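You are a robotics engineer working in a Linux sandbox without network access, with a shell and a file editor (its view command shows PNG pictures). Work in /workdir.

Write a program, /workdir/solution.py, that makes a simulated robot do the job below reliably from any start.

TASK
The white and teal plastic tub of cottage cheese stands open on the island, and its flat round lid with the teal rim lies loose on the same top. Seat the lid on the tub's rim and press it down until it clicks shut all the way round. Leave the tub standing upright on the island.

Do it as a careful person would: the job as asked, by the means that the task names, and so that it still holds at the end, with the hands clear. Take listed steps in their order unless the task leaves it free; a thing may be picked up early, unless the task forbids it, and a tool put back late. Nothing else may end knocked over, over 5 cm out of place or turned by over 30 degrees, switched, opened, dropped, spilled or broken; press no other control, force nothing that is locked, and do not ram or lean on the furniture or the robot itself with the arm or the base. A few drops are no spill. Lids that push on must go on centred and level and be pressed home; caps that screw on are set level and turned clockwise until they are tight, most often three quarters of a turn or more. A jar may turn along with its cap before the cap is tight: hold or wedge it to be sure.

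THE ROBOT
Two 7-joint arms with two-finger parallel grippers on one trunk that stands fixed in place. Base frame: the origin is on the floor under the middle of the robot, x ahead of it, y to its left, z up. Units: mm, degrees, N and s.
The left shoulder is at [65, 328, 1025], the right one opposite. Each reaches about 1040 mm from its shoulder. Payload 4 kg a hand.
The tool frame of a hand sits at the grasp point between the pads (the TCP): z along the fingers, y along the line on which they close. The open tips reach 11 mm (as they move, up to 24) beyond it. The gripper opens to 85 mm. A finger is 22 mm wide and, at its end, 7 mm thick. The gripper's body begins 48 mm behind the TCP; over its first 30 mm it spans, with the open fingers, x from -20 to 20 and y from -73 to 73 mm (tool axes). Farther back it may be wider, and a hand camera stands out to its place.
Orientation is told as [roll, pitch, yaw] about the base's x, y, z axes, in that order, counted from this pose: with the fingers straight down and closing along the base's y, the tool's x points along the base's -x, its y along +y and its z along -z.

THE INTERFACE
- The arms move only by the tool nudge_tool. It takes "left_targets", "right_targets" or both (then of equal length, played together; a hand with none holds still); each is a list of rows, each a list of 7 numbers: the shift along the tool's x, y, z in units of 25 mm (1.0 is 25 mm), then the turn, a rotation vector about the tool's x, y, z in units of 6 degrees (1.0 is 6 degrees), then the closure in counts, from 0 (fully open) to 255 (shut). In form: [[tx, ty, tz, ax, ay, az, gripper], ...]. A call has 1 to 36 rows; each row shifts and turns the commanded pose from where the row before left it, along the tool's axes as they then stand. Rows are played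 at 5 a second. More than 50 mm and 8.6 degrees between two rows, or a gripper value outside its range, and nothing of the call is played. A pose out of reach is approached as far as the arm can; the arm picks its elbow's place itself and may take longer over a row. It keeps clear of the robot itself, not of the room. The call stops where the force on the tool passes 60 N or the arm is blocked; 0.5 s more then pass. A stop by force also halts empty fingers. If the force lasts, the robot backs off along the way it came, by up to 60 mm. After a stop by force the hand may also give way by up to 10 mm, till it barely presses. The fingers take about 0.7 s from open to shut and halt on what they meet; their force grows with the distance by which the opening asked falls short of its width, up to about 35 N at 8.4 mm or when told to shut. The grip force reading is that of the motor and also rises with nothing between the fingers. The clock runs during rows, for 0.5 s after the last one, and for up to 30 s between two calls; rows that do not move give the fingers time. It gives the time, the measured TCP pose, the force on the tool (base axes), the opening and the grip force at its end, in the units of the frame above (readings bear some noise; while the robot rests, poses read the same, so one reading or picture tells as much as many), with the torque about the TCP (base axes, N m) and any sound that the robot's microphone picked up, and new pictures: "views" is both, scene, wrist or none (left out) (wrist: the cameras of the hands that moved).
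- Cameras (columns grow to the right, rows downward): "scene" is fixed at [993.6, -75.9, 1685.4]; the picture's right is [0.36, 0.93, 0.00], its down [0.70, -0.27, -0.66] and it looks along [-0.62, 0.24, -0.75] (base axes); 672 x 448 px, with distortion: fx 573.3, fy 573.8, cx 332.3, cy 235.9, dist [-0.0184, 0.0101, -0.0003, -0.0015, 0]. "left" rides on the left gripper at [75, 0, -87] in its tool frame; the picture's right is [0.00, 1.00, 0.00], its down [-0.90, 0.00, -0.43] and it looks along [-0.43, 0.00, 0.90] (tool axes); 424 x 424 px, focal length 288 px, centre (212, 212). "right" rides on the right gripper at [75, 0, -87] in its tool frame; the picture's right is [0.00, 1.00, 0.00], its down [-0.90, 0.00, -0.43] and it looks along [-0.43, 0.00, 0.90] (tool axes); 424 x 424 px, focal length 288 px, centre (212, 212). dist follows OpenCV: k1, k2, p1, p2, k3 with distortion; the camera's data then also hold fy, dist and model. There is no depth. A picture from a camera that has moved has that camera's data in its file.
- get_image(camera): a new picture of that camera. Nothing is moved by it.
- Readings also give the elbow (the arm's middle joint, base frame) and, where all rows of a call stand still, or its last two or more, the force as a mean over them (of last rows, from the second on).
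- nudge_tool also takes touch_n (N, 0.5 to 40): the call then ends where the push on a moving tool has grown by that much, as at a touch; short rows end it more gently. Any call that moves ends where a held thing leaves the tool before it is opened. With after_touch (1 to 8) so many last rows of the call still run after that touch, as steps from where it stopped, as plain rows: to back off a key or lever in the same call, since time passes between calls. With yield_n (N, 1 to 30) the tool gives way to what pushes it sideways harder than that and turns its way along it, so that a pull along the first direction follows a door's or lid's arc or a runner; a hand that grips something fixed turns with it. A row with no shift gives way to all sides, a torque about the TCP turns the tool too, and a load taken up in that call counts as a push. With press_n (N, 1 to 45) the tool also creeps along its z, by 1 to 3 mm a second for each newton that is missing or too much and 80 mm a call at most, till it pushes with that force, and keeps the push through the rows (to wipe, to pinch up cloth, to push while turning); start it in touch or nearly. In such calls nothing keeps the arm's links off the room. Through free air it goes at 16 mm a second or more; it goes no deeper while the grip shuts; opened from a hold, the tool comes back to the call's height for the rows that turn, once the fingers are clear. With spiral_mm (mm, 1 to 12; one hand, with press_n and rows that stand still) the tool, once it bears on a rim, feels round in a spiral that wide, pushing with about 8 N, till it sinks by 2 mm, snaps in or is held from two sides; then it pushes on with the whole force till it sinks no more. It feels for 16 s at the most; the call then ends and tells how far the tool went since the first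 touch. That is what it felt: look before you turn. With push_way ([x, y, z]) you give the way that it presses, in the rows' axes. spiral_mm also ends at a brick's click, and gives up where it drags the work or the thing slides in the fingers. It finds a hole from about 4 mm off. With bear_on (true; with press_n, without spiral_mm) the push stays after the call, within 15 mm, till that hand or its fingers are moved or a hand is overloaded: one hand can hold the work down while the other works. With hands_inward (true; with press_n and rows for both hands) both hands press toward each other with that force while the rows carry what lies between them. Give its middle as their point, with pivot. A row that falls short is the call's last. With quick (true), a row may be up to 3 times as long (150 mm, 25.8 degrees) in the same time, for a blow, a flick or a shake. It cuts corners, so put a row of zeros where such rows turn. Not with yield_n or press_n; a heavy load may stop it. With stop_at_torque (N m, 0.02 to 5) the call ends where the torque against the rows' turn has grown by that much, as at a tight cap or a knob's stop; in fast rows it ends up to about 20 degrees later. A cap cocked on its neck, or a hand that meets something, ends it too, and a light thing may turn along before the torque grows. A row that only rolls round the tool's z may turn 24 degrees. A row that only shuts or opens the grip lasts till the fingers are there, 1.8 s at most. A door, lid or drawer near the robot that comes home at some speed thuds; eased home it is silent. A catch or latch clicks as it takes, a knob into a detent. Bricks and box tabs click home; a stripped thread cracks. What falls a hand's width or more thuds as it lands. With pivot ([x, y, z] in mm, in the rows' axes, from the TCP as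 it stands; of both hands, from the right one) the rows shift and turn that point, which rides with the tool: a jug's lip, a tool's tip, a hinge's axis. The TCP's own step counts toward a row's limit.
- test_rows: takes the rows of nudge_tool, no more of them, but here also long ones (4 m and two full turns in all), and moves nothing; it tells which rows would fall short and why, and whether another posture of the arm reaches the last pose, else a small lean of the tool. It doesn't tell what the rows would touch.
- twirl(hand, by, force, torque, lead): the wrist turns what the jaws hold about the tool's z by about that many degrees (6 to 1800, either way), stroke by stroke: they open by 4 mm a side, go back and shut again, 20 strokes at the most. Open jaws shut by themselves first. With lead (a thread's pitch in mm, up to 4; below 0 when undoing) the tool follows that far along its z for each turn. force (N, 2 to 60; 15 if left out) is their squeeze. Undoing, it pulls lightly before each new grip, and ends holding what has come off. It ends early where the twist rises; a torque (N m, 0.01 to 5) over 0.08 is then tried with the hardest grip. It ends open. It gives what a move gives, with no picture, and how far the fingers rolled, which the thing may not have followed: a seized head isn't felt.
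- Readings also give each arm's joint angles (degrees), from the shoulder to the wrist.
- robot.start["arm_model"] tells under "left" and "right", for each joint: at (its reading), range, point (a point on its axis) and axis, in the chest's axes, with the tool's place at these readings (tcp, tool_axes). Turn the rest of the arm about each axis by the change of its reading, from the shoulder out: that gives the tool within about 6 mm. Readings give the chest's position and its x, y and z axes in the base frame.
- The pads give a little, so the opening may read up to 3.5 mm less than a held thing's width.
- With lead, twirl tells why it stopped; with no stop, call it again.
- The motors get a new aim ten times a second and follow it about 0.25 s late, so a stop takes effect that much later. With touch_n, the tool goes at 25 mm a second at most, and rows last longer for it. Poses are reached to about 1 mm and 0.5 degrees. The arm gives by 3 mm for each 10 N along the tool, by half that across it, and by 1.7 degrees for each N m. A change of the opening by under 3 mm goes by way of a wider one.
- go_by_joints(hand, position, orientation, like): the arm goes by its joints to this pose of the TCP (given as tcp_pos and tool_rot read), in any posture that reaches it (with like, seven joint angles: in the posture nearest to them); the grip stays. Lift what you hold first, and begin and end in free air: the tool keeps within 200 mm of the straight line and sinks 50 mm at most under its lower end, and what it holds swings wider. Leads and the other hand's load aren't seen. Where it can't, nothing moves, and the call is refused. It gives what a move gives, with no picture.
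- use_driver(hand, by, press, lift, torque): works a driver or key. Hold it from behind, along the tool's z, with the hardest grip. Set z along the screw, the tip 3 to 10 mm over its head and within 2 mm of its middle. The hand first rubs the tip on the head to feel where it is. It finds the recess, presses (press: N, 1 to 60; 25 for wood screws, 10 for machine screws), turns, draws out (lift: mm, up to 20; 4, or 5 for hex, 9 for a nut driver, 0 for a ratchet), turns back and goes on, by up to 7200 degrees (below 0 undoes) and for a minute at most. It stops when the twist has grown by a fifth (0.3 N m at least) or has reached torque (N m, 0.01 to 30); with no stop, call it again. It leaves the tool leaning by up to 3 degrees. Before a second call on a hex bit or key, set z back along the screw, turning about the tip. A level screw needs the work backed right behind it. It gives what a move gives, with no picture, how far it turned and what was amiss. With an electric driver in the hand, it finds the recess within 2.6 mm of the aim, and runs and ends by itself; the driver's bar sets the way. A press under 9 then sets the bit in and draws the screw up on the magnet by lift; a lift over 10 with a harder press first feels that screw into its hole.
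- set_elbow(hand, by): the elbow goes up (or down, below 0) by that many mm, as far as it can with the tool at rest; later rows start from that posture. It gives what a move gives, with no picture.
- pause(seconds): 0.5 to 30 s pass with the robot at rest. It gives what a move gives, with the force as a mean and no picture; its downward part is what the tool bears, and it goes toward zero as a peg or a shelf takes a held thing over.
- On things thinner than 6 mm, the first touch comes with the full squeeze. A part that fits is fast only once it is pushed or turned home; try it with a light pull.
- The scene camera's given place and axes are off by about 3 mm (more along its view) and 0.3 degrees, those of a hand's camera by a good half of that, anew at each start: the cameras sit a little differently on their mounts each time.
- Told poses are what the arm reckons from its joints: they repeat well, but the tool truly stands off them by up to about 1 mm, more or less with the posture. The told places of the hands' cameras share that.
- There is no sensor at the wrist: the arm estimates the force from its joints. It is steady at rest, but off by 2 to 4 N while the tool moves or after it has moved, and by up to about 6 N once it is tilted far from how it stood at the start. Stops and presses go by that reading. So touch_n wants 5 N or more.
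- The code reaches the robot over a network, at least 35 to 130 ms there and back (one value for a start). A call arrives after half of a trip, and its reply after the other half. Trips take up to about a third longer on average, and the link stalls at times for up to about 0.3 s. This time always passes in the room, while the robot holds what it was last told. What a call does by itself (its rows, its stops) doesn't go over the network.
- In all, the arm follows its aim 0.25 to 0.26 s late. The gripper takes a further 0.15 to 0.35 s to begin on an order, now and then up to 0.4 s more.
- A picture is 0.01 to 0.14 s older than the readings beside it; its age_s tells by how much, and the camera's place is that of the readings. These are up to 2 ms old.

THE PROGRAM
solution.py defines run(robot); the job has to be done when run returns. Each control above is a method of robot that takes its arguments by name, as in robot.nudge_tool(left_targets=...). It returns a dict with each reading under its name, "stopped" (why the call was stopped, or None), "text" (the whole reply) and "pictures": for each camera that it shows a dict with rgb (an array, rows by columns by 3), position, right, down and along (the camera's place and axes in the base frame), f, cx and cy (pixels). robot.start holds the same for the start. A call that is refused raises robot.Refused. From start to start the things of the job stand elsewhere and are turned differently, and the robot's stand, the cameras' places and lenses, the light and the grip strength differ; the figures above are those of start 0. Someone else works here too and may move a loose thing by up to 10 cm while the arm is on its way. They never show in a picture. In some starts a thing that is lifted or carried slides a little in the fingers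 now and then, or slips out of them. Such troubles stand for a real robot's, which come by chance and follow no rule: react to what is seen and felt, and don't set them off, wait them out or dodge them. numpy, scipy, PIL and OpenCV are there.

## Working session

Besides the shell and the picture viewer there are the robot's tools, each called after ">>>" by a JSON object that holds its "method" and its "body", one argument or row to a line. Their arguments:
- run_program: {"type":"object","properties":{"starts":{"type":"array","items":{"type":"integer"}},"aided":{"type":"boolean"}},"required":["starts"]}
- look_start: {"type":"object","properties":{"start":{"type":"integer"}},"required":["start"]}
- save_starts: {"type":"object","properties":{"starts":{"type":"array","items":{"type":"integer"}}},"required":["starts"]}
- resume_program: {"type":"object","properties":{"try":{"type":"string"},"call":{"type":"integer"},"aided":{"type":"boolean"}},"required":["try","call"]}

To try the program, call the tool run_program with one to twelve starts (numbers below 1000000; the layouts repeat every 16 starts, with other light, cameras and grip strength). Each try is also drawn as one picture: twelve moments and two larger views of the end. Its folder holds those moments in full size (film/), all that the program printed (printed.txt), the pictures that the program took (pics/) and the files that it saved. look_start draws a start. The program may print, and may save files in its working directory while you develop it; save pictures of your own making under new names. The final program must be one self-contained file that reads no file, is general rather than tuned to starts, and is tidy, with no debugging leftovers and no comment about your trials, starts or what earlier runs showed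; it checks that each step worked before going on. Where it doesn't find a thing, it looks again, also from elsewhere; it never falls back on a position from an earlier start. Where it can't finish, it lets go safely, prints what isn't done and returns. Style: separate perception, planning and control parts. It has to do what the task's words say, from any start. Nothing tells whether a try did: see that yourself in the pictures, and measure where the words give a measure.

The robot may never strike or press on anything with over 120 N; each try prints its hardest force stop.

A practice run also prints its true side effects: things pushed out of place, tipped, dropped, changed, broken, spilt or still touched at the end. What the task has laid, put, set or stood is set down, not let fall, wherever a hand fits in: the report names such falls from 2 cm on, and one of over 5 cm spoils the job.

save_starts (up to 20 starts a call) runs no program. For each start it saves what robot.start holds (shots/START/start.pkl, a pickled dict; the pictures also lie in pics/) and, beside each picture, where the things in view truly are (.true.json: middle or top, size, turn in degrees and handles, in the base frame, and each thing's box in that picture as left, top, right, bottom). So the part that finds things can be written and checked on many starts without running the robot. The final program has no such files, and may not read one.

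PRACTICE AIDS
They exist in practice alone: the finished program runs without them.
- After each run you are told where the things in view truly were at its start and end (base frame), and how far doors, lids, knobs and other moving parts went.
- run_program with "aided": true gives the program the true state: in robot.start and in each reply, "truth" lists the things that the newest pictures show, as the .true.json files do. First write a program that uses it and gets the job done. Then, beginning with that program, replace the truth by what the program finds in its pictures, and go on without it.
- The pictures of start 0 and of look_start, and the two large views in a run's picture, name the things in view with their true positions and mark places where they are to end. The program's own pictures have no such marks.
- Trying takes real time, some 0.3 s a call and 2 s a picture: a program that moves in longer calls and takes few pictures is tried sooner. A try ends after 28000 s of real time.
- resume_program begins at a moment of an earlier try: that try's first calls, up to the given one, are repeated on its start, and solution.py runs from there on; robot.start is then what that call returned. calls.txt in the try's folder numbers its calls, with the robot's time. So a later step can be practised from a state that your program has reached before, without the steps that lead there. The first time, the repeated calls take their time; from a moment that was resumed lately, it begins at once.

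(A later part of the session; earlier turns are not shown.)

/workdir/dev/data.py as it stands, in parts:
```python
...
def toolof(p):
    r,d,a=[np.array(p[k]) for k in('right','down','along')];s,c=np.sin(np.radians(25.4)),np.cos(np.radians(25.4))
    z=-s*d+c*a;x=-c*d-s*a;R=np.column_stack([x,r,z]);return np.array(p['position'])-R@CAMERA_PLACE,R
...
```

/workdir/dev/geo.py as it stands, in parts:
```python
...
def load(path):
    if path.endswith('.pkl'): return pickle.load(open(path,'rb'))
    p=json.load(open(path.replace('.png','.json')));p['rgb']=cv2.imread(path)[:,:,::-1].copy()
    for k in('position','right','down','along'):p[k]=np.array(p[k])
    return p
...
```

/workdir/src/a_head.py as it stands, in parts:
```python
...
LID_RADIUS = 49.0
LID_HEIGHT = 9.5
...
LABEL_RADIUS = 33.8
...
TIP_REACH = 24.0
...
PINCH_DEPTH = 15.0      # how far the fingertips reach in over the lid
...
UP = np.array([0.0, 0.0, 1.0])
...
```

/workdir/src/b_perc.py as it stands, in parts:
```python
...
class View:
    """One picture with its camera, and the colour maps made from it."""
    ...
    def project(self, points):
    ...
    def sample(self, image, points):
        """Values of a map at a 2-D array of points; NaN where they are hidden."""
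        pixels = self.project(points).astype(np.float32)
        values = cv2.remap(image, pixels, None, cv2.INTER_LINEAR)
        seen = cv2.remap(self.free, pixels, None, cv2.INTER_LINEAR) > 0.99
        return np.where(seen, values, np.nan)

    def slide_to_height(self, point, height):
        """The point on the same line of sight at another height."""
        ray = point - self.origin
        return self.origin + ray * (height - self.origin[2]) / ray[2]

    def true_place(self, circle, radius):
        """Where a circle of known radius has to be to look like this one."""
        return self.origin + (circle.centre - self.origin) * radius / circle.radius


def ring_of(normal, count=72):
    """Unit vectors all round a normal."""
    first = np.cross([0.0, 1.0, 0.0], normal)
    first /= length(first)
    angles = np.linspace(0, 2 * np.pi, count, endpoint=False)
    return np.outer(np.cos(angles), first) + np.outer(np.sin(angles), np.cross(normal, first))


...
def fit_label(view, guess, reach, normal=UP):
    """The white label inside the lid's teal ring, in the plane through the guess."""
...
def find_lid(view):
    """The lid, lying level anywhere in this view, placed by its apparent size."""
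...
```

```bash
cd /workdir; sed -n 1,420p src/d_ctrl.py
```

```text
# ----------------------------------------------------------------------------
# Control
# ----------------------------------------------------------------------------

OPEN, AJAR, LOOSE, SHUT = 0, 160, 211, 255
FINGERS_DOWN = np.diag([-1.0, 1.0, -1.0])
DRAG_FORCE = 13.0       # slides the lid over the island
SEAT_FORCE = 12.0       # slides it into its seat on the rim
PRESS_FORCE = 24.0
HARD_PRESS_FORCE = 38.0
DRAG_SLACK = 7.0        # the fingertips give by this much before the lid follows
LONGEST_STROKE = 130.0
ATTEMPTS = 6


class Link:
    """Calls the robot, and keeps its newest readings and whether a click was heard."""

    def __init__(self, robot):
        self.robot = robot
        self.readings = dict(robot.start)
        self.clicked = False

    def call(self, control, **arguments):
        try:
            reply = getattr(self.robot, control)(**arguments)
        except self.robot.Refused as refusal:
            raise Setback(f"{control} was refused: {refusal}") from refusal
        self.readings.update(reply)
        self.clicked |= any(sound in str(reply.get("heard")) for sound in ("snap", "click"))
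        return reply

    def picture(self, camera):
        return self.call("get_image", camera=camera)["pictures"][camera]


class Arm:
    """Moves one arm to poses. Rows count from the commanded pose, kept here as aim."""

    def __init__(self, link, side):
        self.link, self.side = link, side
        start = link.robot.start
        self.model = ArmModel(start["arm_model"][side], np.array(start["chest position"]))
        self.aim = self.pose
        self.closure = OPEN

    def _reading(self, name):
        return np.array(self.link.readings[f"{self.side}_{name}"], float)

    @property
    def pose(self):
        turn = Rotation.from_euler("xyz", self._reading("tool_rot"), degrees=True)
        return Pose(self._reading("tcp_pos"), turn.as_matrix() @ FINGERS_DOWN)

    @property
    def gap(self):
        return float(self._reading("finger_gap"))

    @property
    def skeleton(self):
        """The shoulder, the elbow, the wrist, the TCP and the camera."""
        tool, points, _ = self.model.forward(self._reading("joint angles"))
        return np.vstack([points[1::2], tool.position, tool.position + tool.axes @ CAMERA_PLACE])

    @property
    def wrist_roll(self):
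        """The last joint's angle, as a turn about the tool's z."""
        sense = np.sign(self.model.joint_axes[-1] @ self.model.tool.axes[:, 2])
        return sense * self._reading("joint angles")[-1]

    @property
    def fingertip(self):
        position, axes = self.pose
        return position + fingertip_offset(axes)

    @property
    def is_sideways(self):
        return abs(self.aim.axes[2, 1]) > 0.5

    @property
    def y_up(self):
        return np.sign(self.aim.axes[2, 1])

    @property
    def holds_lid(self):
        return self.closure == SHUT and abs(self.gap - LID_HEIGHT) < 4.5

    def check_held(self):
        if not self.holds_lid:
            raise Setback("the lid has slipped out of the fingers")

    def view(self):
        return View(self.link.picture(self.side), self.pose, self.gap)

    def _rows(self, goal, step):
        shift = goal.position - self.aim.position
        turn = Rotation.from_matrix(self.aim.axes.T @ goal.axes).as_rotvec(degrees=True)
        count = int(np.ceil(max(length(shift) / step, length(turn) / 6, 1)))
        stages = Rotation.from_rotvec(np.outer(np.arange(count) / count, turn), degrees=True)
        return [[*map(float, (self.aim.axes @ stage).T @ shift / count / 25),
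                 *map(float, turn / count / 6), self.closure] for stage in stages.as_matrix()]

    def _still(self, count):
        return [[0.0] * 6 + [self.closure]] * count

    def _play(self, rows, goal, **options):
        """Play rows that lead to the goal. Gives why they ended early, or None."""
        for first in range(0, len(rows), 36):
            reply = self.link.call("nudge_tool", **{f"{self.side}_targets": rows[first:first + 36]},
                                   **options)
            trouble = reply["stopped"] or next(
                (f"{name}: {reply[name]}" for name in reply if "out of reach" in name), None)
            if trouble:
                self.aim = self.pose
                return trouble
        self.aim = goal
        return None

    def try_move(self, position, axes=None, step=35.0):
        """Go in a straight line, step mm to a row. Gives what hindered it, or None."""
        goal = Pose(position, self.aim.axes if axes is None else axes)
        return self._play(self._rows(goal, step), goal)

    def move(self, position, axes=None, step=35.0):
        trouble = self.try_move(position, axes, step)
        if trouble:
            raise Setback(f"the {self.side} hand did not get there ({trouble})")

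    def move_by(self, shift, step=35.0):
        self.move(self.aim.position + shift, step=step)

    def move_exactly(self, position, step):
        """Move, then take out what the readings show to be left."""
        self.move_by(position - self.pose.position, step)
        for _ in range(3):
            error = position - self.pose.position
            if length(error) < 0.7 or length(error) > 3.5:
                break
            self.move_by(0.8 * error)

    def rise(self, height):
        """Go up, drawing in toward the shoulder where the arm is at its length."""
        position, axes = self.aim
        if position[2] < height - 25:
            inward = -direction(self.model.heading_to(position))
            goals = [Pose(at_height(position, height) + back * inward, axes)
                     for back in range(0, 200, 20)]
            self.try_move(*next((goal for goal in goals if self.model.reaches(goal)), goals[0]))

    def carry(self, goal):
        for pose in plan_carry(self.model, self.aim, goal):
            self.move(*pose, step=25.0)

    def roll_over(self):
        """Half a turn about the fingers, briskly, through the middle of the wrist's range."""
        row = [0.0] * 5 + [float(-np.copysign(180 / 8 / 6, self.wrist_roll)), self.closure]
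        trouble = self._play([row] * 8, Pose(self.aim.position, self.aim.axes * [-1, -1, 1]))
        if trouble:
            raise Setback(f"the {self.side} hand did not roll over ({trouble})")

    def swing(self, goal):
        """Go by the joints into the posture with the elbow on top."""
        angles = self.model.posture(goal)
        if angles is None:
            raise Setback(f"the {self.side} arm has no posture for its next pose")
        told = Rotation.from_matrix(goal.axes @ FINGERS_DOWN).as_euler("xyz", degrees=True)
        reply = self.link.call("go_by_joints", hand=self.side, position=goal.position.tolist(),
                               orientation=told.tolist(), like=angles.tolist())
        self.aim = self.pose
        if reply["stopped"] or length(self.aim.position - goal.position) > 10:
            raise Setback(f"the {self.side} arm did not swing round ({reply['stopped']})")

    def grip(self, closure):
        if closure != self.closure:
            self.closure = closure
            self._play(self._still(6), self.aim)

    def touch_down(self, depth):
        """Lower the hand by depth at the most. Gives whether it met something."""
        goal = Pose(self.aim.position - depth * UP, self.aim.axes)
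        trouble = self._play(self._rows(goal, 2.0), goal, touch_n=6)
        self.aim = self.pose
        return "force" in trouble if trouble else self.aim.position[2] > goal.position[2] + 4

    def bear_down(self, force, shift=None, **options):
        """Push straight down with a force, and keep it through a level shift."""
        options.update(press_n=force, push_way=(self.aim.axes.T @ -UP).tolist())
        if shift is None:
            return self._play(self._still(8), self.aim, **options)
        goal = Pose(self.aim.position + shift, self.aim.axes)
        return self._play(self._rows(goal, min(6.0, length(shift) / 4)), goal, **options)

    def lift_off(self, force, clearance):
        """Rise straight up from a push, whose aim lies below the hand, until clear."""
        height = self.pose.position[2] + clearance
        rise = clearance + 1.1 * force
        for _ in range(4):
            self.try_move(self.aim.position + rise * UP, step=10.0)
            rise = height - self.pose.position[2]
            if rise < clearance / 3:
                self.aim = Pose(at_height(self.aim.position, self.pose.position[2]), self.aim.axes)
                return
        raise Setback(f"the {self.side} hand did not lift off")


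class Job:
    """The steps of the job, each checked before the next."""

    def __init__(self, robot):
        self.link = Link(robot)
        self.arms = [Arm(self.link, side) for side in ("right", "left")]
        self.start_height = min(arm.pose.position[2] for arm in self.arms)
        self.overhead = {arm: False for arm in self.arms}
        self.survey = []        # the wide views of this attempt
        self.table = None       # the height of the island's top
        self.table_felt = False
        self.rim = None         # the middle of the tub's rim
        self.watcher = None     # the hand whose camera placed the rim
        self.picked_at = None   # where the held lid was pinched
        self.hold_retried = False

    # Getting about.

    def other(self, arm):
        return self.arms[arm is self.arms[0]]

    def nearer(self, point):
        return min(self.arms, key=lambda arm: length(point - arm.model.shoulder))

    @property
    def safe_height(self):
        return self.start_height if self.table is None else self.table + SWING_HEIGHT

    def go_overhead(self, arm, goal):
        """Bring a hand to a fingers-down pose in the air above the things."""
        if self.overhead[arm]:
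            if self.table is not None and length(level(goal.position - arm.aim.position)) > 100:
                arm.rise(self.table + CARRY_HEIGHT)
            if arm.try_move(*goal) is None:
                return
        arm.rise(self.safe_height)
        if goal.position[2] >= self.safe_height:
            arm.swing(goal)
        else:
            arm.swing(plan_parking(arm.model, self.safe_height + 60))
            arm.move(*goal)
        self.overhead[arm] = True

    def park(self, arm):
        goal = plan_parking(arm.model, self.safe_height + 60)
        if length(goal.position - arm.aim.position) > 40:
            self.go_overhead(arm, goal)

    def look(self, arm, target, distance):
        self.go_overhead(arm, plan_look(arm.model, target, distance))
        arm.grip(OPEN)
        return arm.view()

    def scene_view(self):
        return View(self.link.picture("scene"))

    def search_views(self, arms):
        """Views of the space before the robot, from one place after another."""
        for arm in arms:
            if len(arms) > 1:
                self.park(self.other(arm))
            for turn, reach in ((30, 650), (0, 750), (55, 800), (60, 500), (-20, 550)):
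                shoulder = arm.model.shoulder
                target = shoulder + reach * direction(-turn * np.sign(shoulder[1]))
                try:
                    yield self.look(arm, at_height(target, self.safe_height - SWING_HEIGHT), 450)
                except Setback:
                    continue

    # Finding things.

    def lid_in(self, view):
        """The lid in a view, if it is at the height of the island or of the tub's rim."""
        lid = find_lid(view)
        if lid is None or self.table is None:
            return lid
        top = min((self.table + LID_HEIGHT, self.table + TUB_HEIGHT + LID_RISE),
                  key=lambda height: abs(height - lid.top[2]))
        if abs(top - lid.top[2]) > 15 + 0.1 * (view.origin[2] - top):
            return None
        return Lid(view.slide_to_height(lid.top, top), lid.face_up)

    def is_on_tub(self, lid):
        return lid.top[2] > self.table + TUB_HEIGHT / 2

    def locate_lid(self):
        """Find the lid, and confirm it from above."""
        def views():
            yield from self.survey[:]
            yield self.scene_view()
            yield from self.search_views(self.arms)

        self.survey = [arm.view() for arm in self.arms]
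        for view in views():
            lid = self.lid_in(view)
            if lid is None or not 150 < length(level(lid.top)) < 1150:
                continue
            arm = self.nearer(lid.top)
            self.park(self.other(arm))
            for distance in (460, 260):
                if lid is not None:
                    self.survey.append(self.look(arm, lid.top, distance))
                    lid = self.lid_in(self.survey[-1])
            if lid is not None:
                if self.table is None:
                    self.table = lid.top[2] - LID_HEIGHT
                return lid
        raise Setback("the lid is nowhere to be seen")

    def spot_tub(self, views):
        """Where the tub seems to be, best guess first."""
        scene = self.scene_view()
        for arm in self.arms:
            scene.mask_arm(arm.skeleton)
        return tub_candidates([scene, *views], self.table)

    def locate_tub(self, arm):
        """Find the tub's rim from above. The hand stays there to watch."""
        def guesses():
            if self.rim is not None:
                yield at_height(self.rim, self.table + TUB_HEIGHT)
            yield from self.spot_tub([hand.view() for hand in self.arms])
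            for view in self.search_views([arm]):
                yield from self.spot_tub([view])[:2]

        for guess in guesses():
            for distance in (250, 280, 230):
                try:
                    view = self.look(arm, guess, distance)
                except Setback:
                    break
                rim = self.tub_in(view, guess)
                if rim is not None and length(rim - guess) < 30:
                    self.rim, self.watcher = rim, arm
                    return
                if rim is None and distance > 250:
                    break
                guess = guess if rim is None else rim
        raise Setback("the tub is nowhere to be seen")

    def tub_in(self, view, guess):
        rim = fit_tub(view, guess)
        if rim is None:
            fits = (fit_tub(view, place) for place in tub_candidates([view], self.table))
            rim = next((fit for fit in fits if fit is not None), None)
        return rim

    # The steps.

    def choose_pinch(self, lid):
        """Pick the hand, and the place on the island's edge, for the pinch."""
        middle = at_height(lid.top, self.table + LID_HEIGHT / 2)
        for view in chain([None], self.search_views(self.arms)):
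            if view is not None:
                self.survey.append(view)
            tubs = [place for place in self.spot_tub(self.survey)
                    if length(level(place - middle)) > TUB_RADIUS + 15]
            if not tubs:
                continue
            self.rim = tubs[0]
            edges = find_edges(self.survey, self.table, middle, 480, 4.0)
            plans = [(plan_pinch(arm.model, edges, middle, self.rim), arm) for arm in self.arms]
            plans = [plan for plan in plans if plan[0] is not None]
            if plans:
                return min(plans, key=lambda plan: plan[0].cost)
        raise Setback("found no edge where a hand can pinch the lid")

    def drag(self, arm, lid, shift, inward):
        """Slide the lid under the shut fingertips. Gives the island's height as felt.

        Does nothing, and gives None, if the lid has been moved meanwhile.
        """
        start = lid.top + 10 * inward
        axes = plan_fingertip(arm.model, [start, start + shift, start + 40 * UP], self.rim)
        arm.grip(SHUT)
        tip = fingertip_offset(axes)
        arm.move(start - tip + 75 * UP, axes)
        arm.move(start - tip + 25 * UP, step=20.0)
        seen = self.lid_in(arm.view())
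        if seen is not None and length(seen.top - lid.top) > 15:
            return None
        if not arm.touch_down(60.0):
            raise Setback("the fingertips did not meet the lid")
        arm.bear_down(DRAG_FORCE)
        felt = arm.fingertip[2] - LID_HEIGHT
        trouble = arm.bear_down(DRAG_FORCE, shift * (1 + DRAG_SLACK / length(shift)))
        arm.lift_off(DRAG_FORCE, 30.0)
        if trouble:
            raise Setback(f"the lid did not slide ({trouble})")
        return felt

    def slide_to_edge(self, arm, lid, pinch):
        """Draw the lid out over the edge. Gives its middle, and whether it is face up."""
        edge, spot = pinch.edge, pinch.spot
        expected, felt = lid.top, None
        for _ in range(10):
            view = self.look(arm, expected, 260)
            lid = self.lid_in(view)
            if lid is None or length(lid.top - expected) > 45:
                raise Setback("the lid is no longer where it was")
            followed = felt is not None and length(lid.top - expected) < 20
            if followed and lid.face_up and not self.table_felt:
                self.table, self.table_felt = felt, True
                lid = self.lid_in(view) or lid
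            shift = level(spot - lid.top)
            if length(shift) > LONGEST_STROKE:
                shift *= min(LONGEST_STROKE, length(shift) - 70) / length(shift)
            else:
                edge = self.confirm_edge(view, edge, spot)
                spot = spot_at_edge(edge, spot)
                shift = level(spot - lid.top)
                short = -shift @ edge.inward
                if (self.table_felt or followed) and -4 < short < 6 and length(shift) < 25:
                    return at_height(lid.top, self.table + LID_HEIGHT / 2), lid.face_up
            felt = self.drag(arm, lid, shift, edge.inward)
```

```bash
cd /workdir; sed -n 420,720p src/d_ctrl.py
```

```text
            felt = self.drag(arm, lid, shift, edge.inward)
            expected = lid.top + (0 if felt is None else shift)
        raise Setback("the lid would not come to the edge")

    def confirm_edge(self, view, edge, spot):
        """The planned edge as a close view shows it."""
        for seen in find_edges([view], self.table, spot + 40 * edge.inward, 190, 1.5):
            if (seen.inward @ edge.inward > 0.99
                    and length(spot_at_edge(seen, spot) - spot_at_edge(edge, spot)) < 25):
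                return seen
        raise Setback("the island's edge is not where it seemed to be")

    def pick_up(self, arm, middle, face_up, axes):
        """Pinch the overhanging lid and lift it, once the other hand sees the tub."""
        arm.rise(self.safe_height)
        self.overhead[arm] = False
        arm.swing(pinch_pose(middle, axes, PINCH_STANDOFF, SWING_HEIGHT))
        arm.grip(AJAR)
        arm.move(*pinch_pose(middle, axes, PINCH_STANDOFF, 90))
        self.locate_tub(self.other(arm))
        plan_hook(arm.model, self.rim, 1, 0)

        view = arm.view()
        if share_above(view, view.teal, middle + UP * LID_HEIGHT / 2, LID_RADIUS - 7, 0.15) < 0.5:
            raise Setback("the lid is no longer at the edge")
        arm.move(*pinch_pose(middle, axes, PINCH_STANDOFF), step=20.0)
        arm.move(*pinch_pose(middle, axes), step=8.0)
        arm.grip(SHUT)
        self.picked_at = arm.aim
        if not arm.holds_lid:
            raise Setback("the pinch missed the lid")
        for place, step in zip(plan_lift(arm.model, arm.aim, self.rim), (6.0, 18.0, 25.0)):
            arm.move(place, step=step)
        if not face_up:
            arm.roll_over()
        arm.check_held()

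    def droop(self, arm):
        """How far the held lid droops in the fingers."""
        arm.check_held()
        droop = fit_droop(arm.view(), arm.pose)
        if droop is None or droop > LARGEST_DROOP:
            raise Setback("the lid sits badly in the fingers")
        return droop

    def stand_back(self, arm, place):
        """Take the carrying hand back above a place, level and turned as at its pinch."""
        height = self.table + CARRY_HEIGHT + 30
        heading = heading_of(self.picked_at.axes[:, 2])
        arm.rise(height)
        arm.carry(Pose(at_height(place, height), sideways_axes(heading, 0, arm.y_up)))

    def hook_pose(self, arm, droop):
        return plan_hook(arm.model, self.rim, arm.y_up, droop)

    def bring_to_tub(self, arm):
        """Carry the lid up to the tub. Gives a view that shows the tub still there."""
        for _ in range(3):
            hook = self.hook_pose(arm, self.droop(arm))
            arm.carry(plan_approach(arm.model, arm.aim.position, hook, self.table + CARRY_HEIGHT))
            arm.check_held()
            view = self.look(self.watcher, self.rim, 250)
            rim = fit_tub(view, self.rim)
            if rim is not None:
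                self.rim = rim
                return view
            self.stand_back(arm, plan_lift(arm.model, self.picked_at, self.rim)[-1])
            self.locate_tub(self.watcher)
        raise Setback("the tub does not stay in place")

    def hook_error(self, arm, droop):
        """From the held lid to its hooked place, as the other hand sees it."""
        middle, normal = pinched_lid(arm.pose, droop)
        to_label = (LID_HEIGHT / 2 - LABEL_DEPTH) * normal
        view = self.watcher.view()
        label = fit_label(view, middle + to_label, 11.0, normal)
        if label is None:
            seen = find_lid(view)
            label = seen and fit_label(view, view.slide_to_height(seen.top, middle[2]), 6.0, normal)
        if label is None:
            raise Setback("the held lid cannot be seen")
        return hooked_middle(self.rim, normal) + to_label - label.centre

    def line_up(self, arm):
        """Hold the lid just above its hooked place. Gives the way down, if it held steady."""
        droop = self.droop(arm)
        hook = self.hook_pose(arm, droop)
        arm.move(hook.position + 30 * UP, hook.axes, step=15.0)
        for tries in range(6):
            if abs(self.droop(arm) - droop) > 3:
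                arm.move(at_height(arm.aim.position, self.table + CARRY_HEIGHT + 10), step=10.0)
                return None
            error = self.hook_error(arm, droop)
            if abs(error[2] + 10) < 3 and length(level(error)) < 1.0 + 0.3 * tries:
                return error
            arm.move_exactly(arm.pose.position + error + 10 * UP, step=4.0)
        raise Setback("the lid would not line up with the tub")

    def hook_on(self, arm, open_tub):
        """Set the lid's far skirt over the rim, loosen the fingers and slide them out."""
        way_down = next((way for way in (self.line_up(arm) for _ in range(4)) if way is not None),
                        None)
        if way_down is None:
            raise Setback("the lid keeps shifting in the fingers")
        arm.move_exactly(arm.pose.position + way_down, step=2.0)
        arm.check_held()
        if tub_emerged(open_tub, self.watcher.view(), self.rim, arm.aim.axes[:, 2]):
            raise Setback("the tub is no longer under the lid")
        arm.grip(LOOSE)
        out = -arm.aim.axes[:, 2]
        out[2] = max(out[2], 0.16)
        arm.move_by((PINCH_DEPTH + 15) * out, step=2.0)
        arm.move_by(45 * out, step=15.0)
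        self.stand_back(arm, self.picked_at.position)

    def lid_on_tub(self):
        """The middle of the lid's top, seen from where the rim was seen."""
        lid = self.lid_in(self.look(self.watcher, self.rim, 250))
        if lid is None or not self.is_on_tub(lid) or not lid.face_up:
            raise Setback("the lid does not lie on the tub")
        if length(level(lid.top - self.rim)) > TUB_RADIUS - 7:
            # No lid balances that far out, so the tub has been moved along with it.
            self.rim = at_height(lid.top, self.rim[2])
        return lid.top

    def reach_over(self, top, axes=None):
        """Hold the shut fingertips over the lid on the tub."""
        arm = self.watcher
        if axes is None:
            axes = plan_fingertip(arm.model, [top + UP * 50, *points_round(top)])
        arm.grip(SHUT)
        arm.move(top - fingertip_offset(axes) + 25 * UP, axes, step=20.0)
        seen = self.lid_in(arm.view())
        if seen is not None and length(seen.top - top) > 15:
            raise Setback("the tub is no longer where it was")

    def press_at(self, point):
        """Press on the lid in one push from just above it, so that it goes right home."""
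        arm = self.watcher
        arm.move(point - fingertip_offset(arm.aim.axes) + 8 * UP, step=10.0)
        arm.bear_down(PRESS_FORCE)
        if abs(arm.fingertip[2] - point[2]) > 9:
            raise Setback("the fingertips did not meet the lid on the tub")

    def nudge_to_middle(self, shift):
        """Push a lid that lies off the middle by its edge, which rises as it comes in."""
        arm, way = self.watcher, shift / length(shift)
        end = nudge_end(arm.aim.axes, self.rim, way)
        start = end - (length(shift) + 9) * (way + 0.35 * UP)
        arm.move(at_height(start, arm.aim.position[2]), step=20.0)
        arm.move_exactly(start, step=8.0)
        arm.move(arm.aim.position + end - start, step=2.0)
        arm.move_by(-8 * way, step=8.0)
        arm.move_by(50 * UP, step=15.0)

    def slide_into_seat(self, shift):
        """Work a lid that rides on the rim over to the middle, without letting up."""
        arm, way = self.watcher, shift / length(shift)
        arm.bear_down(SEAT_FORCE)
        start = arm.pose.position
        for _ in range(int(length(shift) / 2) + 5):
            arm.bear_down(SEAT_FORCE, 2 * way)
            if self.link.clicked or (arm.pose.position - start) @ way > length(shift):
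                break
        arm.bear_down(PRESS_FORCE)

    def centre_lid(self):
        """Nudge the lid to the tub's middle, if the arm gets behind it. Gives its top."""
        top = self.lid_on_tub()
        for tolerance in (1.0, 5.0, 5.0):
            shift = level(self.rim - top)
            if length(shift) < tolerance:
                break
            behind = top - (LID_RADIUS + 25) * shift / length(shift)
            try:
                axes = plan_fingertip(self.watcher.model, [top + 25 * UP, behind + 25 * UP],
                                      most_lean=40)
            except Setback:
                break
            self.reach_over(top, axes)
            self.nudge_to_middle(shift)
            top = self.lid_on_tub()
        if length(level(self.rim - top)) > 12:
            raise Setback("the lid would not go to the middle of the tub")
        return top

    def press_shut(self):
        """Centre the lid and press its middle until it clicks."""
        arm = self.watcher
        for tries in range(4):
            top = self.centre_lid()
            shift = level(self.rim - top)
            self.reach_over(top)
            self.press_at(top)
            if not self.link.clicked and length(shift) > 0.8:
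                self.slide_into_seat(shift)
            if not self.link.clicked and tries > 0:
                arm.bear_down(PRESS_FORCE, spiral_mm=6)
            if not self.link.clicked:
                arm.bear_down(HARD_PRESS_FORCE)
            arm.lift_off(PRESS_FORCE, 30.0)
            if self.link.clicked:
                return
        raise Setback("the lid did not click")

    def press_round(self):
        """Press the lid all the way round, and feel that it is level."""
        arm = self.watcher
        top = self.lid_on_tub()
        self.reach_over(top)
        heights = []
        for point in points_round(top):
            self.press_at(point)
            heights.append(arm.fingertip[2])
            arm.lift_off(PRESS_FORCE, 12.0)
        arm.move_by(30 * UP)
        if np.ptp(heights) > 2.0:
            raise Setback("the lid is not down all the way round")

    # The whole job.

    def carrier(self):
        return next((arm for arm in self.arms if arm.holds_lid), None)

    def attempt(self):
        """Do what is left of the job, from whatever state things are in."""
        arm = self.carrier()
        if arm is None:
            lid = self.locate_lid()
            if self.watcher is None or not self.is_on_tub(lid):
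                pinch, arm = self.choose_pinch(lid)
                self.park(self.other(arm))
                middle, face_up = self.slide_to_edge(arm, lid, pinch)
                self.pick_up(arm, middle, face_up, pinch.axes)
            else:
                self.park(self.other(self.watcher))
        if arm is not None:
            self.hook_on(arm, self.bring_to_tub(arm))
        if not self.link.clicked:
            self.press_shut()
        self.press_round()
        self.lid_on_tub()

    def withdraw(self):
        """Take both hands up and away from whatever they were at, the upper one first."""
        for arm in self.arms:
            if not arm.is_sideways:
                arm.rise(self.safe_height + 60)
        for arm in self.arms:
            if arm.is_sideways:
                if not arm.holds_lid:
                    arm.grip(AJAR)
                    arm.try_move(arm.aim.position - 55 * arm.aim.axes[:, 2], step=10.0)
                arm.rise(self.table + CARRY_HEIGHT + 30)

    def put_back(self, arm):
        """Lay the held lid down on the island, further in than it was picked up."""
        place = plan_lift(arm.model, self.picked_at, self.rim)[-1]
        self.park(self.other(arm))
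        self.stand_back(arm, place)
        axes = sideways_axes(heading_of(arm.aim.axes[:, 2]), LAYING_PITCH, arm.y_up)
        arm.move(at_height(place, self.table + 80), axes, step=15.0)
        arm.touch_down(45.0)
        arm.grip(LOOSE)
        arm.move_by(-45 * axes[:, 2], step=4.0)
        arm.rise(self.table + CARRY_HEIGHT + 30)

    def recover(self, last):
        """Withdraw. A lid that is still held gets one more try before it is laid down."""
        self.withdraw()
        if self.carrier() is not None and (last or self.hold_retried):
            self.put_back(self.carrier())
        self.hold_retried = self.carrier() is not None


def run(robot):
    job = Job(robot)
    for attempt in range(1, ATTEMPTS + 1):
        try:
            job.attempt()
            print("The lid is shut all round and the tub stands on the island.")
            return
        except Setback as setback:
            print(f"Setback: {setback}.")
        with suppress(Setback):
            job.recover(last=attempt == ATTEMPTS)
    if job.link.clicked:
        print("Not done: the lid clicked, but could not be confirmed shut all round.")
    else:
        print("Not done: the lid is not shut on the tub.")
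    if job.carrier() is not None:
        print("The lid could not be laid down safely and is still in the hand.")
```

```bash
cd /workdir; cat dev/data.py dev/resume.py dev/x16.py dev/mk.sh dev/t13.py dev/fm.sh; ls dev; ls; ls tries 2>/dev/null | tail -30
```

```text
import sys,glob,json,pickle,re
sys.path.insert(0,'/workdir/dev')
from geo import load
exec(open('/workdir/src/a_head.py').read()+open('/workdir/src/b_perc.py').read())
def toolof(p):
    r,d,a=[np.array(p[k]) for k in('right','down','along')];s,c=np.sin(np.radians(25.4)),np.cos(np.radians(25.4))
    z=-s*d+c*a;x=-c*d-s*a;R=np.column_stack([x,r,z]);return np.array(p['position'])-R@CAMERA_PLACE,R
def view(f,gap=85):
    p=load(f);return View(p,None if 'scene' in f else toolof(p),gap)
def truth(s):
    t={}
    for c in('scene','left','right'):
        for q in json.load(open(f'/workdir/shots/{s}/pics/000_{c}.true.json'))['things']:t[q['name']]=np.array(q['centre'])
    return t.get('lid',np.array([714,-134,919.])),t['dairy tub']
RUNS={int(d.split('start')[1]):d for d in glob.glob('/workdir/runs/01[12]_start*')}
np.set_printoptions(precision=1,suppress=True,linewidth=200)

_MODEL={'left': {'at': [107.28, -12.4, 62.91, 74.83, 11.75, 110.46, 139.1], 'range': [[-175.0, 175.0], [-126.0, 126.0], [-175.0, 175.0], [2.0, 145.0], [-175.0, 175.0], [-117.0, 117.0], [-175.0, 175.0]], 'point': [[60.0, 330.0, -128.4], [65.1, 328.4, 0.0], [84.6, 369.7, 205.5], [93.6, 408.4, 412.2], [237.1, 276.5, 486.3], [312.2, 211.6, 523.4], [312.1, 211.3, 355.9]], 'axis': [[0.0, 0.0, -1.0], [0.9549, -0.2971, 0.0], [0.0638, 0.2051, 0.9767], [0.6931, 0.695, -0.1912], [0.7097, -0.6115, 0.35], [0.6529, 0.7574, -0.0005], [0.0001, -0.0007, -1.0]], 'slides': [False, False, False, False, False, False, False], 'tcp': [312.1, 211.2, 213.9], 'tool_axes':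 [[-1.0, -0.0023, -0.0001], [-0.0023, 1.0, -0.0007], [0.0001, -0.0007, -1.0]]}, 'right': {'at': [40.57, 14.82, -1.55, 67.9, 0.45, 97.22, 138.02], 'range': [[-175.0, 175.0], [-126.0, 126.0], [-175.0, 175.0], [2.0, 145.0], [-175.0, 175.0], [-117.0, 117.0], [-175.0, 175.0]], 'point': [[60.0, -330.0, -128.4], [63.5, -334.1, 0.0], [108.5, -303.9, 203.4], [145.1, -264.2, 406.8], [294.4, -121.1, 433.3], [372.4, -50.6, 446.7], [372.5, -50.5, 279.3]], 'axis': [[0.0, 0.0, 1.0], [-0.6504, 0.7596, 0.0], [-0.1943, -0.1663, -0.9667], [-0.67, 0.7423, 0.0069], [-0.7369, -0.664, -0.1269], [-0.6693, 0.743, -0.0008], [-0.0014, -0.0001, 1.0]], 'slides': [False, False, False, False, False, False, False], 'tcp': [372.7, -50.4, 137.2], 'tool_axes': [[-1.0, -0.0005, -0.0014], [-0.0005, 1.0, 0.0001], [0.0014, 0.0001, -1.0]]}}
def resumed(robot,closures=(0,0),rim=None):
    job=Job.__new__(Job)
    robot.start.setdefault("arm_model",_MODEL)
    robot.start.setdefault("chest position",[0,-0.3,1025.])
    job.link=Link(robot)
    if "left_tcp_pos" not in robot.start or "right_tcp_pos" not in robot.start: job.link.call("pause",seconds=0.5)
    job.arms=[Arm(job.link,s) for s in("right","left")]
    for a,c in zip(job.arms,closures): a.closure=c
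    job.hand_views=[];job.start_height=1160;job.overhead={a:a.pose.axes[2,2]<-0.3 for a in job.arms}
    job.table=914.;job.table_felt=True;job.rim=None if rim is None else np.array(rim,float);job.picked_at=None;job.hold_retried=False;job.watcher=job.arms[1];job.survey=[]
    return job
def run(robot):
    job=resumed(robot,(LOOSE,SHUT),[778,-21,1023.]);arm=job.arms[1]
    def rep(tag):
        r=robot.get_image(camera='right');q=[q for q in r['truth'] if q['name']=='lid'][0];t=[q for q in r['truth'] if q['name']=='dairy tub'][0]
        print(tag,job.link.readings['t'],q['centre'],q['tilt'],q['foot_top_z'],t['centre'],job.link.readings['left_wrist_force'],arm.fingertip.round(2),job.link.clicked)
    print(arm.fingertip)
    if DOWN: arm.try_move(arm.aim.position-DOWN*UP,step=2.5)
    print(arm.fingertip,job.link.readings['left_wrist_force'],job.link.clicked)
    print(arm.bear_down(PRESS_FORCE));rep('press')
    arm.lift_off(PRESS_FORCE,30.);rep('off')
#!/bin/bash
# mk.sh [trace names] [extra file]
cd /workdir; cat src/a_head.py src/b_perc.py src/c_plan.py src/d_ctrl.py > solution.py
if [ -n "$1" ]; then echo "_TRACE='$1'.split()" >> solution.py; cat dev/dbg.py >> solution.py; fi
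if [ -n "$2" ]; then cat $2 >> solution.py; fi
python3 -m py_compile solution.py
from data import *
for d in sorted(glob.glob('/workdir/runs/049_start*')+glob.glob('/workdir/runs/050_start*')):
    out=[]
    fs=[f for f in sorted(glob.glob(d+'/pics/*.png')) if 'scene' not in f]
    side=[f for f in fs if abs(toolof(load(f))[1][2,1])>0.5]
    for f in side[1:]:
        p=load(f);out.append(fit_droop(View(p,toolof(p),9.5),toolof(p)))
    print(d.split('/')[-1],out,'Setback' in open(d+'/printed.txt').read())
#!/bin/bash
cd /workdir; (cat dev/fault.py; echo "_MODES=$1") > /tmp/x.py; dev/mk.sh "${2:-locate_lid choose_pinch pick_up hook_on press_shut}" /tmp/x.py
data.py
dbg.py
e1.py
e10.py
e2.py
e3.py
e4.py
e5.py
e6.py
e7.py
e8.py
e9.py
fault.py
fm.sh
geo.py
lib.py
logall.py
m0.png
m1.png
m2.png
m3.png
mk.sh
mont.py
resume.py
show.py
solution_24of24.py
solution_v2.py
solution_v3.py
solution_v4.py
src_24of24
t1.py
t10.py
t11.py
t12.py
t13.py
t14.py
t15.py
t16.py
t17.py
t2.py
t3.py
t4.py
t5.py
t6.py
t7.py
t8.py
t9.py
trace
v.png
x1.py
x10.py
x11.py
x12.py
x13.py
x14.py
x15.py
x16.py
x2.py
x3.py
x4.py
x5.py
x6.py
x7.py
x8.py
x9.py
__pycache__
dev
pics
runs
shots
solution.py
src
start0
```

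```bash
cd /workdir; ls runs | tail -40; cat runs/061_start323232/printed.txt; cat runs/061_start323232/calls.txt | head -70; ls runs/061_start323232/pics | head -60; cat dev/show.py; cat dev/geo.py
```

```text
054_start195220
054_start196827
054_start319742
054_start469885
054_start500471
054_start538374
054_start645385
054_start662072
054_start833098
054_start844549
055_start645385
056_start645385
057_start645385
058_start645385
059_start645385
060_start645385
061_start19518
061_start305586
061_start323232
061_start399202
061_start445921
061_start557427
061_start622399
061_start818840
061_start871545
061_start89210
061_start937382
061_start971385
062_start138229
062_start16362
062_start202919
062_start233387
062_start27583
062_start281976
062_start377076
062_start467769
062_start478749
062_start651884
062_start762822
062_start947070
Setback: the lid is no longer at the edge.
Setback: the lid is no longer at the edge.
Setback: the lid is no longer at the edge.
Setback: the lid is no longer at the edge.
Setback: the lid is no longer at the edge.
Setback: the lid is no longer at the edge.
Not done: the lid is not shut on the tub.
1 0.1 s get_image
2 0.2 s get_image
3 7.8 s go_by_joints
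4 15.4 s go_by_joints
5 15.5 s get_image
6 17.6 s nudge_tool
7 17.7 s get_image
8 17.8 s get_image
9 19.2 s nudge_tool
10 19.3 s get_image
11 22.2 s nudge_tool
12 23.3 s nudge_tool
13 24.5 s nudge_tool
14 24.6 s get_image
15 28.2 s nudge_tool
16 30.4 s nudge_tool
17 33.8 s nudge_tool
18 35.4 s nudge_tool
19 36.6 s nudge_tool
20 39.4 s nudge_tool
21 39.5 s get_image
22 42.5 s nudge_tool
23 43.6 s nudge_tool
24 44.8 s nudge_tool
25 44.9 s get_image
26 48.6 s nudge_tool
27 50.8 s nudge_tool
28 52.1 s nudge_tool
29 53.8 s nudge_tool
30 55.0 s nudge_tool
31 57.5 s nudge_tool
32 57.6 s get_image
33 58.9 s nudge_tool
34 67.2 s go_by_joints
35 69.6 s nudge_tool
36 71.2 s nudge_tool
37 73.6 s nudge_tool
38 73.7 s get_image
39 73.8 s get_image
40 74.9 s nudge_tool
41 76.7 s nudge_tool
42 78.0 s nudge_tool
43 78.1 s get_image
44 78.2 s get_image
45 80.7 s nudge_tool
46 81.7 s nudge_tool
47 91.5 s go_by_joints
48 93.9 s nudge_tool
49 94.0 s get_image
50 95.8 s nudge_tool
51 95.9 s get_image
52 96.1 s get_image
53 97.5 s nudge_tool
54 97.6 s get_image
55 98.8 s nudge_tool
56 106.7 s go_by_joints
57 109.1 s nudge_tool
58 110.8 s nudge_tool
59 113.2 s nudge_tool
60 113.3 s get_image
61 113.4 s get_image
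62 114.4 s nudge_tool
63 116.2 s nudge_tool
64 117.6 s nudge_tool
65 117.7 s get_image
66 117.8 s get_image
67 120.2 s nudge_tool
68 121.2 s nudge_tool
69 130.7 s go_by_joints
70 133.3 s nudge_tool
000_left.json
000_left.png
000_right.json
000_right.png
000_scene.json
000_scene.png
001_right.json
001_right.png
002_left.json
002_left.png
007_right.json
007_right.png
009_right.json
009_right.png
010_scene.json
010_scene.png
012_right.json
012_right.png
017_right.json
017_right.png
026_right.json
026_right.png
031_right.json
031_right.png
040_right.json
040_right.png
049_left.json
049_left.png
050_right.json
050_right.png
054_right.json
054_right.png
055_left.json
055_left.png
062_right.json
062_right.png
064_right.json
064_right.png
065_scene.json
065_scene.png
067_right.json
067_right.png
075_left.json
075_left.png
076_right.json
076_right.png
080_right.json
080_right.png
081_left.json
081_left.png
088_right.json
088_right.png
090_right.json
090_right.png
091_scene.json
091_scene.png
093_right.json
093_right.png
100_left.json
100_left.png
import sys,glob,cv2,numpy as np
# show.py out cols scale files...
out,cols,sc=sys.argv[1],int(sys.argv[2]),float(sys.argv[3])
ims=[]
for f in sys.argv[4:]:
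    im=cv2.imread(f);im=cv2.resize(im,None,fx=sc,fy=sc,interpolation=cv2.INTER_CUBIC if sc>1 else cv2.INTER_AREA)
    cv2.putText(im,'/'.join(f.split('/')[-3:][::2]),(4,14),0,.45,(0,255,255),1);ims.append(im)
H=max(i.shape[0] for i in ims);W=max(i.shape[1] for i in ims)
ims=[np.pad(i,((0,H-i.shape[0]),(0,W-i.shape[1]),(0,0))) for i in ims]
while len(ims)%cols: ims.append(ims[0]*0)
cv2.imwrite(out,np.vstack([np.hstack(ims[i:i+cols]) for i in range(0,len(ims),cols)]))
import numpy as np,cv2,pickle,json
def load(path):
    if path.endswith('.pkl'): return pickle.load(open(path,'rb'))
    p=json.load(open(path.replace('.png','.json')));p['rgb']=cv2.imread(path)[:,:,::-1].copy()
    for k in('position','right','down','along'):p[k]=np.array(p[k])
    return p
def proj(p,X):
    d=X-p['position'];z=d@p['along'];x=d@p['right']/z;y=d@p['down']/z
    if 'dist' in p:
        k1,k2,p1,p2,k3=p['dist'];r=x*x+y*y;s=1+k1*r+k2*r*r+k3*r**3
        x,y=x*s+2*p1*x*y+p2*(r+2*x*x),y*s+p1*(r+2*y*y)+2*p2*x*y
    return np.stack([p['cx']+p['f']*x,p['cy']+p.get('fy',p['f'])*y],-1),z
def top(p,c,half,res,z):
    g=np.arange(-half,half+1e-6,res);X=np.stack([c[0]-g[:,None]+0*g[None],c[1]-g[None]+0*g[:,None],z+0*g[None]*g[:,None]],-1)
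    uv,zz=proj(p,X);uv[zz<=0]=-9
    return cv2.remap(p['rgb'],uv[...,0].astype('f4'),uv[...,1].astype('f4'),cv2.INTER_LINEAR)
```

```bash
cd /workdir; cat runs/061_start557427/printed.txt; cat runs/061_start557427/calls.txt | cut -c1-220 | head -80; ls runs/061_start557427/pics | head -80
```

```text
Setback: the lid sits badly in the fingers.
Setback: the lid sits badly in the fingers.
Setback: the lid is nowhere to be seen.
Setback: the lid is nowhere to be seen.
Setback: the lid is nowhere to be seen.
Setback: the lid is nowhere to be seen.
Not done: the lid is not shut on the tub.
1 0.1 s get_image
2 0.2 s get_image
3 7.8 s go_by_joints
4 16.0 s go_by_joints
5 16.1 s get_image
6 18.0 s nudge_tool
7 18.1 s get_image
8 18.2 s get_image
9 19.6 s nudge_tool
10 19.7 s get_image
11 22.8 s nudge_tool
12 23.8 s nudge_tool
13 25.0 s nudge_tool
14 25.1 s get_image
15 28.5 s nudge_tool
16 30.7 s nudge_tool
17 33.7 s nudge_tool
18 35.3 s nudge_tool
19 36.5 s nudge_tool
20 39.1 s nudge_tool
21 39.2 s get_image
22 41.8 s nudge_tool
23 42.8 s nudge_tool
24 44.0 s nudge_tool
25 44.1 s get_image
26 47.8 s nudge_tool
27 50.0 s nudge_tool
28 51.6 s nudge_tool
29 53.2 s nudge_tool
30 54.4 s nudge_tool
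31 57.2 s nudge_tool
32 57.3 s get_image
33 58.6 s nudge_tool
34 66.9 s go_by_joints
35 69.5 s nudge_tool
36 71.1 s nudge_tool
37 74.9 s nudge_tool
38 75.0 s get_image
39 75.1 s get_image
40 76.7 s nudge_tool
41 78.3 s nudge_tool
42 80.7 s nudge_tool
43 81.9 s nudge_tool
44 83.9 s nudge_tool
45 85.3 s nudge_tool
46 85.4 s get_image
47 87.3 s nudge_tool
48 88.1 s nudge_tool
49 88.2 s get_image
50 91.3 s nudge_tool
51 92.2 s nudge_tool
52 94.4 s nudge_tool
53 95.8 s nudge_tool
54 98.0 s nudge_tool
55 101.0 s nudge_tool
56 102.3 s nudge_tool
57 102.4 s get_image
58 102.5 s get_image
59 102.6 s get_image
60 103.7 s nudge_tool
61 111.2 s go_by_joints
62 113.8 s nudge_tool
63 113.9 s get_image
64 116.5 s nudge_tool
65 116.6 s get_image
66 121.2 s nudge_tool
67 121.3 s get_image
68 123.4 s nudge_tool
69 123.5 s get_image
70 127.9 s nudge_tool
71 128.0 s get_image
72 129.6 s nudge_tool
73 133.7 s nudge_tool
74 133.8 s get_image
75 136.4 s nudge_tool
76 136.6 s get_image
77 141.1 s nudge_tool
78 141.2 s get_image
79 144.0 s nudge_tool
80 144.1 s get_image
000_left.json
000_left.png
000_right.json
000_right.png
000_scene.json
000_scene.png
001_right.json
001_right.png
002_left.json
002_left.png
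007_right.json
007_right.png
009_right.json
009_right.png
010_scene.json
010_scene.png
012_right.json
012_right.png
017_right.json
017_right.png
026_right.json
026_right.png
031_right.json
031_right.png
040_right.json
040_right.png
049_left.json
049_left.png
050_right.json
050_right.png
058_right.json
058_right.png
062_right.json
062_right.png
072_right.json
072_right.png
073_left.json
073_left.png
074_scene.json
074_scene.png
079_right.json
079_right.png
081_right.json
081_right.png
084_right.json
084_right.png
086_right.json
086_right.png
089_right.json
089_right.png
092_left.json
092_left.png
095_left.json
095_left.png
097_left.json
097_left.png
100_left.json
100_left.png
102_left.json
102_left.png
103_right.json
103_right.png
104_left.json
104_left.png
105_scene.json
105_scene.png
108_right.json
108_right.png
111_right.json
111_right.png
113_right.json
113_right.png
115_right.json
115_right.png
118_right.json
118_right.png
121_left.json
121_left.png
123_left.json
123_left.png
```

```bash
cd /workdir; cat > dev/t18.py <<'EOF'
from data import *
d='/workdir/runs/061_start323232'
ims=[]
for n in('050','076','101'):
    f=f'{d}/pics/{n}_right.png';p=load(f);tool=toolof(p);v=View(p,tool,33)
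    pos,axes=tool
    middle=pos+(LID_RADIUS-PINCH_DEPTH+TIP_REACH+40)*axes[:,2]-90*UP
    ring=middle+UP*LID_HEIGHT/2+(LID_RADIUS-7)*ring_of(UP)
    val=v.sample(v.teal,ring[None])[0]
    print(n,middle,np.round(val,2)*100)
    im=p['rgb'].copy()
    for q in v.project(ring): cv2.circle(im,(int(q[0]),int(q[1])),1,(255,0,0),-1)
    t=np.clip(v.teal*400+60,0,255).astype(np.uint8)
    ims.append(np.vstack([im,np.dstack([t,t,t*v.free.astype(np.uint8)])]))
cv2.imwrite('/workdir/dev/v.png',np.hstack(ims)[:,:,::-1])
EOF
cd dev; python3 t18.py
```

```text
050 [ 626.8 -137.1  918.9] [ 1.  1. -1.  0. -1. -1. -1. -5. -1.  0.  0. -0. -1. -5. -2. -1. -2. -0.  1.  1.  1.  3. 12. 27. 39. 48. 49. 49. 49. 51. 59. 67. 69. 63. 29. 10.  8.  8.  7.  7.  7.  7.  7.  7.  7.  8.  8.  8. 11.
 33. 60. 64. 63. 55. 56. 60. 57. 52. 46. 34. 20. 10.  4.  2.  1. -2. -2. -0.  0.  1. -0. -1.]
076 [ 628.  -137.3  918. ] [-0.  0. -1. -0. -1. -2. -4. -7. -2.  0. -0. -0. -0. -1. -2. -0. -1.  1.  2.  5.  9. 13. 30. 40. 47. 50. 50. 51. 51. 55. 63. 70. 69. 63. 37. 15.  9.  8.  8.  8.  7.  7.  7.  7.  8.  8.  9. 11. 24.
 49. 62. 61. 60. 54. 55. 59. 57. 52. 48. 39. 29. 17.  8.  5.  3.  0. -3. -1.  1.  0. -1. -1.]
101 [ 626.8 -135.6  917.9] [ 0.  2. -1. -0. -1. -4. -6. -4.  0.  1.  0. -0. -2. -4. -0. -1. -1.  1.  2.  2.  2.  6. 14. 21. 36. 50. 53. 52. 53. 53. 57. 62. 67. 68. 69. 57. 35. 20. 12. 10.  7.  7.  8.  7.  7.  7.  8.  9. 12.
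 25. 49. 61. 62. 60. 56. 56. 61. 61. 57. 53. 45. 35. 27. 19. 12.  6.  1.  2.  2.  1. -1. -1.]
```

View /workdir/dev/v.png

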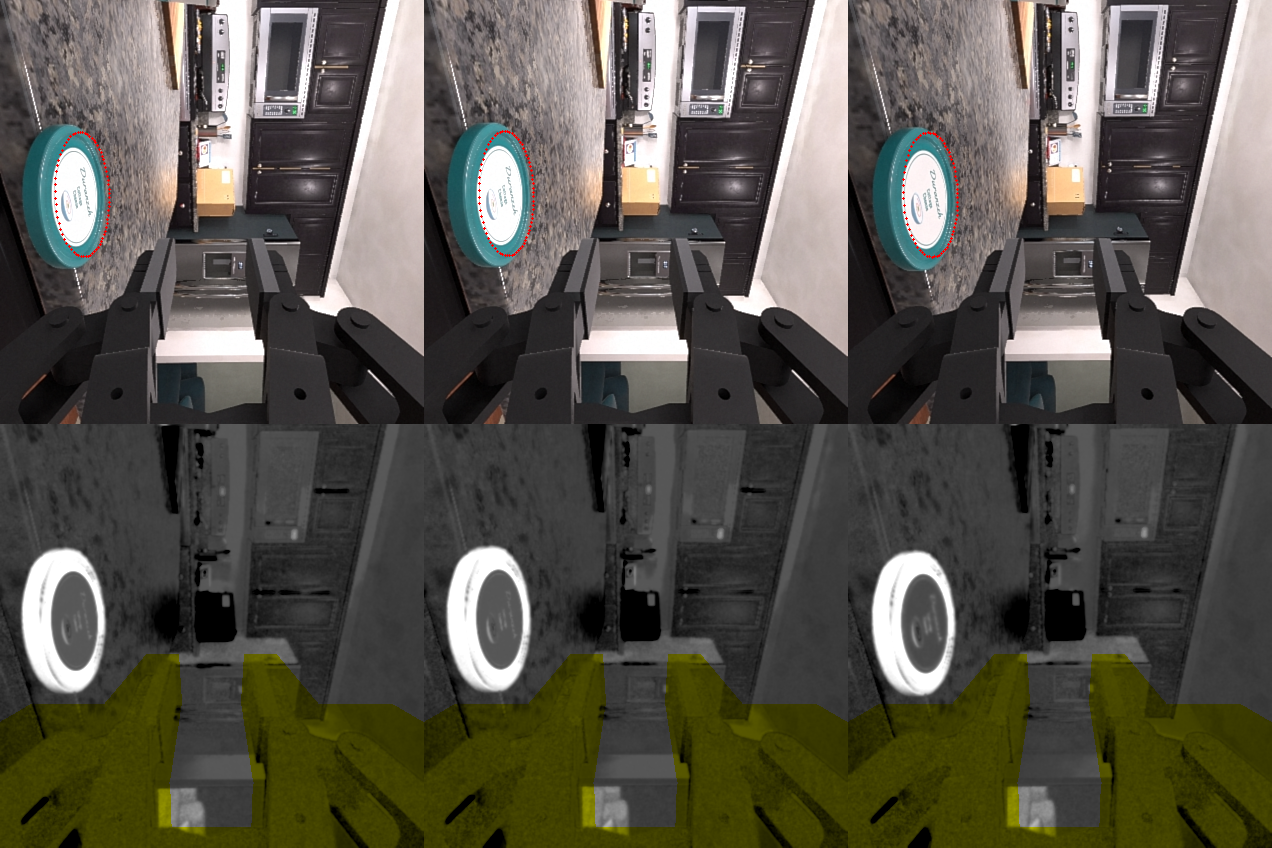

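```bash
cd /workdir; ls runs/061_start323232; cat > dev/t19.py <<'EOF'
from data import *
d='/workdir/runs/061_start323232'
for n in('040','067','093'):
    f=f'{d}/pics/{n}_right.png';p=load(f);tool=toolof(p);v=View(p,tool,85)
    l=find_lid(v);print(n,l,v.slide_to_height(l.top,923.5))
for n in('050','076','101'):
    f=f'{d}/pics/{n}_right.png';p=load(f);tool=toolof(p);v=View(p,tool,33)
    pos,axes=tool
    middle=pos+(LID_RADIUS-PINCH_DEPTH+TIP_REACH+40)*axes[:,2]-90*UP
    lab=fit_label(v,middle+UP*3.75,15.)
    print(n,pos,axes[:,2].round(3).tolist(),middle,lab, lab and v.true_place(lab,LABEL_RADIUS), {k:p[k] for k in p if k!='rgb'})
EOF
cd dev; python3 t19.py; cat ../runs/061_start323232/*.txt | grep -iv "s nudge\|s get_im\|s go_by" | head -30
```

```text
calls.txt
film
film.png
pics
printed.txt
solution.py
040 Lid(top=array([ 626.7, -137.4,  922.5]), face_up=True) [ 626.7 -137.4  923.5]
067 Lid(top=array([ 627. , -137.3,  922.2]), face_up=True) [ 627.  -137.3  923.5]
093 Lid(top=array([ 626.9, -137.3,  922.5]), face_up=True) [ 626.9 -137.3  923.5]
050 [ 557.7 -206.6 1008.5] [0.705, 0.709, 0.005] [ 626.8 -137.1  918.9] Circle(centre=array([ 615. , -143.2,  922.7]), radius=np.float64(31.332294015418093), share=np.float64(0.9166666666666666)) [ 628.5 -137.5  915.9] {'position': array([ 443.2, -215.4, 1008.3]), 'right': array([-0., -0.,  1.]), 'down': array([ 0.3, -0.9, -0. ]), 'along': array([0.9, 0.3, 0. ]), 'f': 288.3, 'cx': 212.0, 'cy': 212.0, 'age_s': 0.049}
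076 [ 558.6 -206.5 1008.1] [0.708, 0.706, -0.002] [ 628.  -137.3  918. ] Circle(centre=array([ 617.4, -142.5,  921.7]), radius=np.float64(31.784545935314107), share=np.float64(0.9027777777777778)) [ 628.4 -137.9  916.2] {'position': array([ 444. , -214.8, 1008.1]), 'right': array([-0.,  0.,  1.]), 'down': array([ 0.3, -0.9,  0. ]), 'along': array([ 0.9,  0.3, -0. ]), 'f': 288.3, 'cx': 212.0, 'cy': 212.0, 'age_s': 0.022}
101 [ 557.3 -204.7 1007.9] [0.709, 0.705, -0.0] [ 626.8 -135.6  917.9] Circle(centre=array([ 617.8, -142. ,  921.6]), radius=np.float64(31.813199905389492), share=np.float64(0.9027777777777778)) [ 628.7 -137.5  916.2] {'position': array([ 442.7, -212.8, 1008.6]), 'right': array([ 0., -0.,  1.]), 'down': array([ 0.3, -0.9, -0. ]), 'along': array([ 0.9,  0.3, -0. ]), 'f': 288.3, 'cx': 212.0, 'cy': 212.0, 'age_s': 0.042}
Setback: the lid is no longer at the edge.
Setback: the lid is no longer at the edge.
Setback: the lid is no longer at the edge.
Setback: the lid is no longer at the edge.
Setback: the lid is no longer at the edge.
Setback: the lid is no longer at the edge.
Not done: the lid is not shut on the tub.
```

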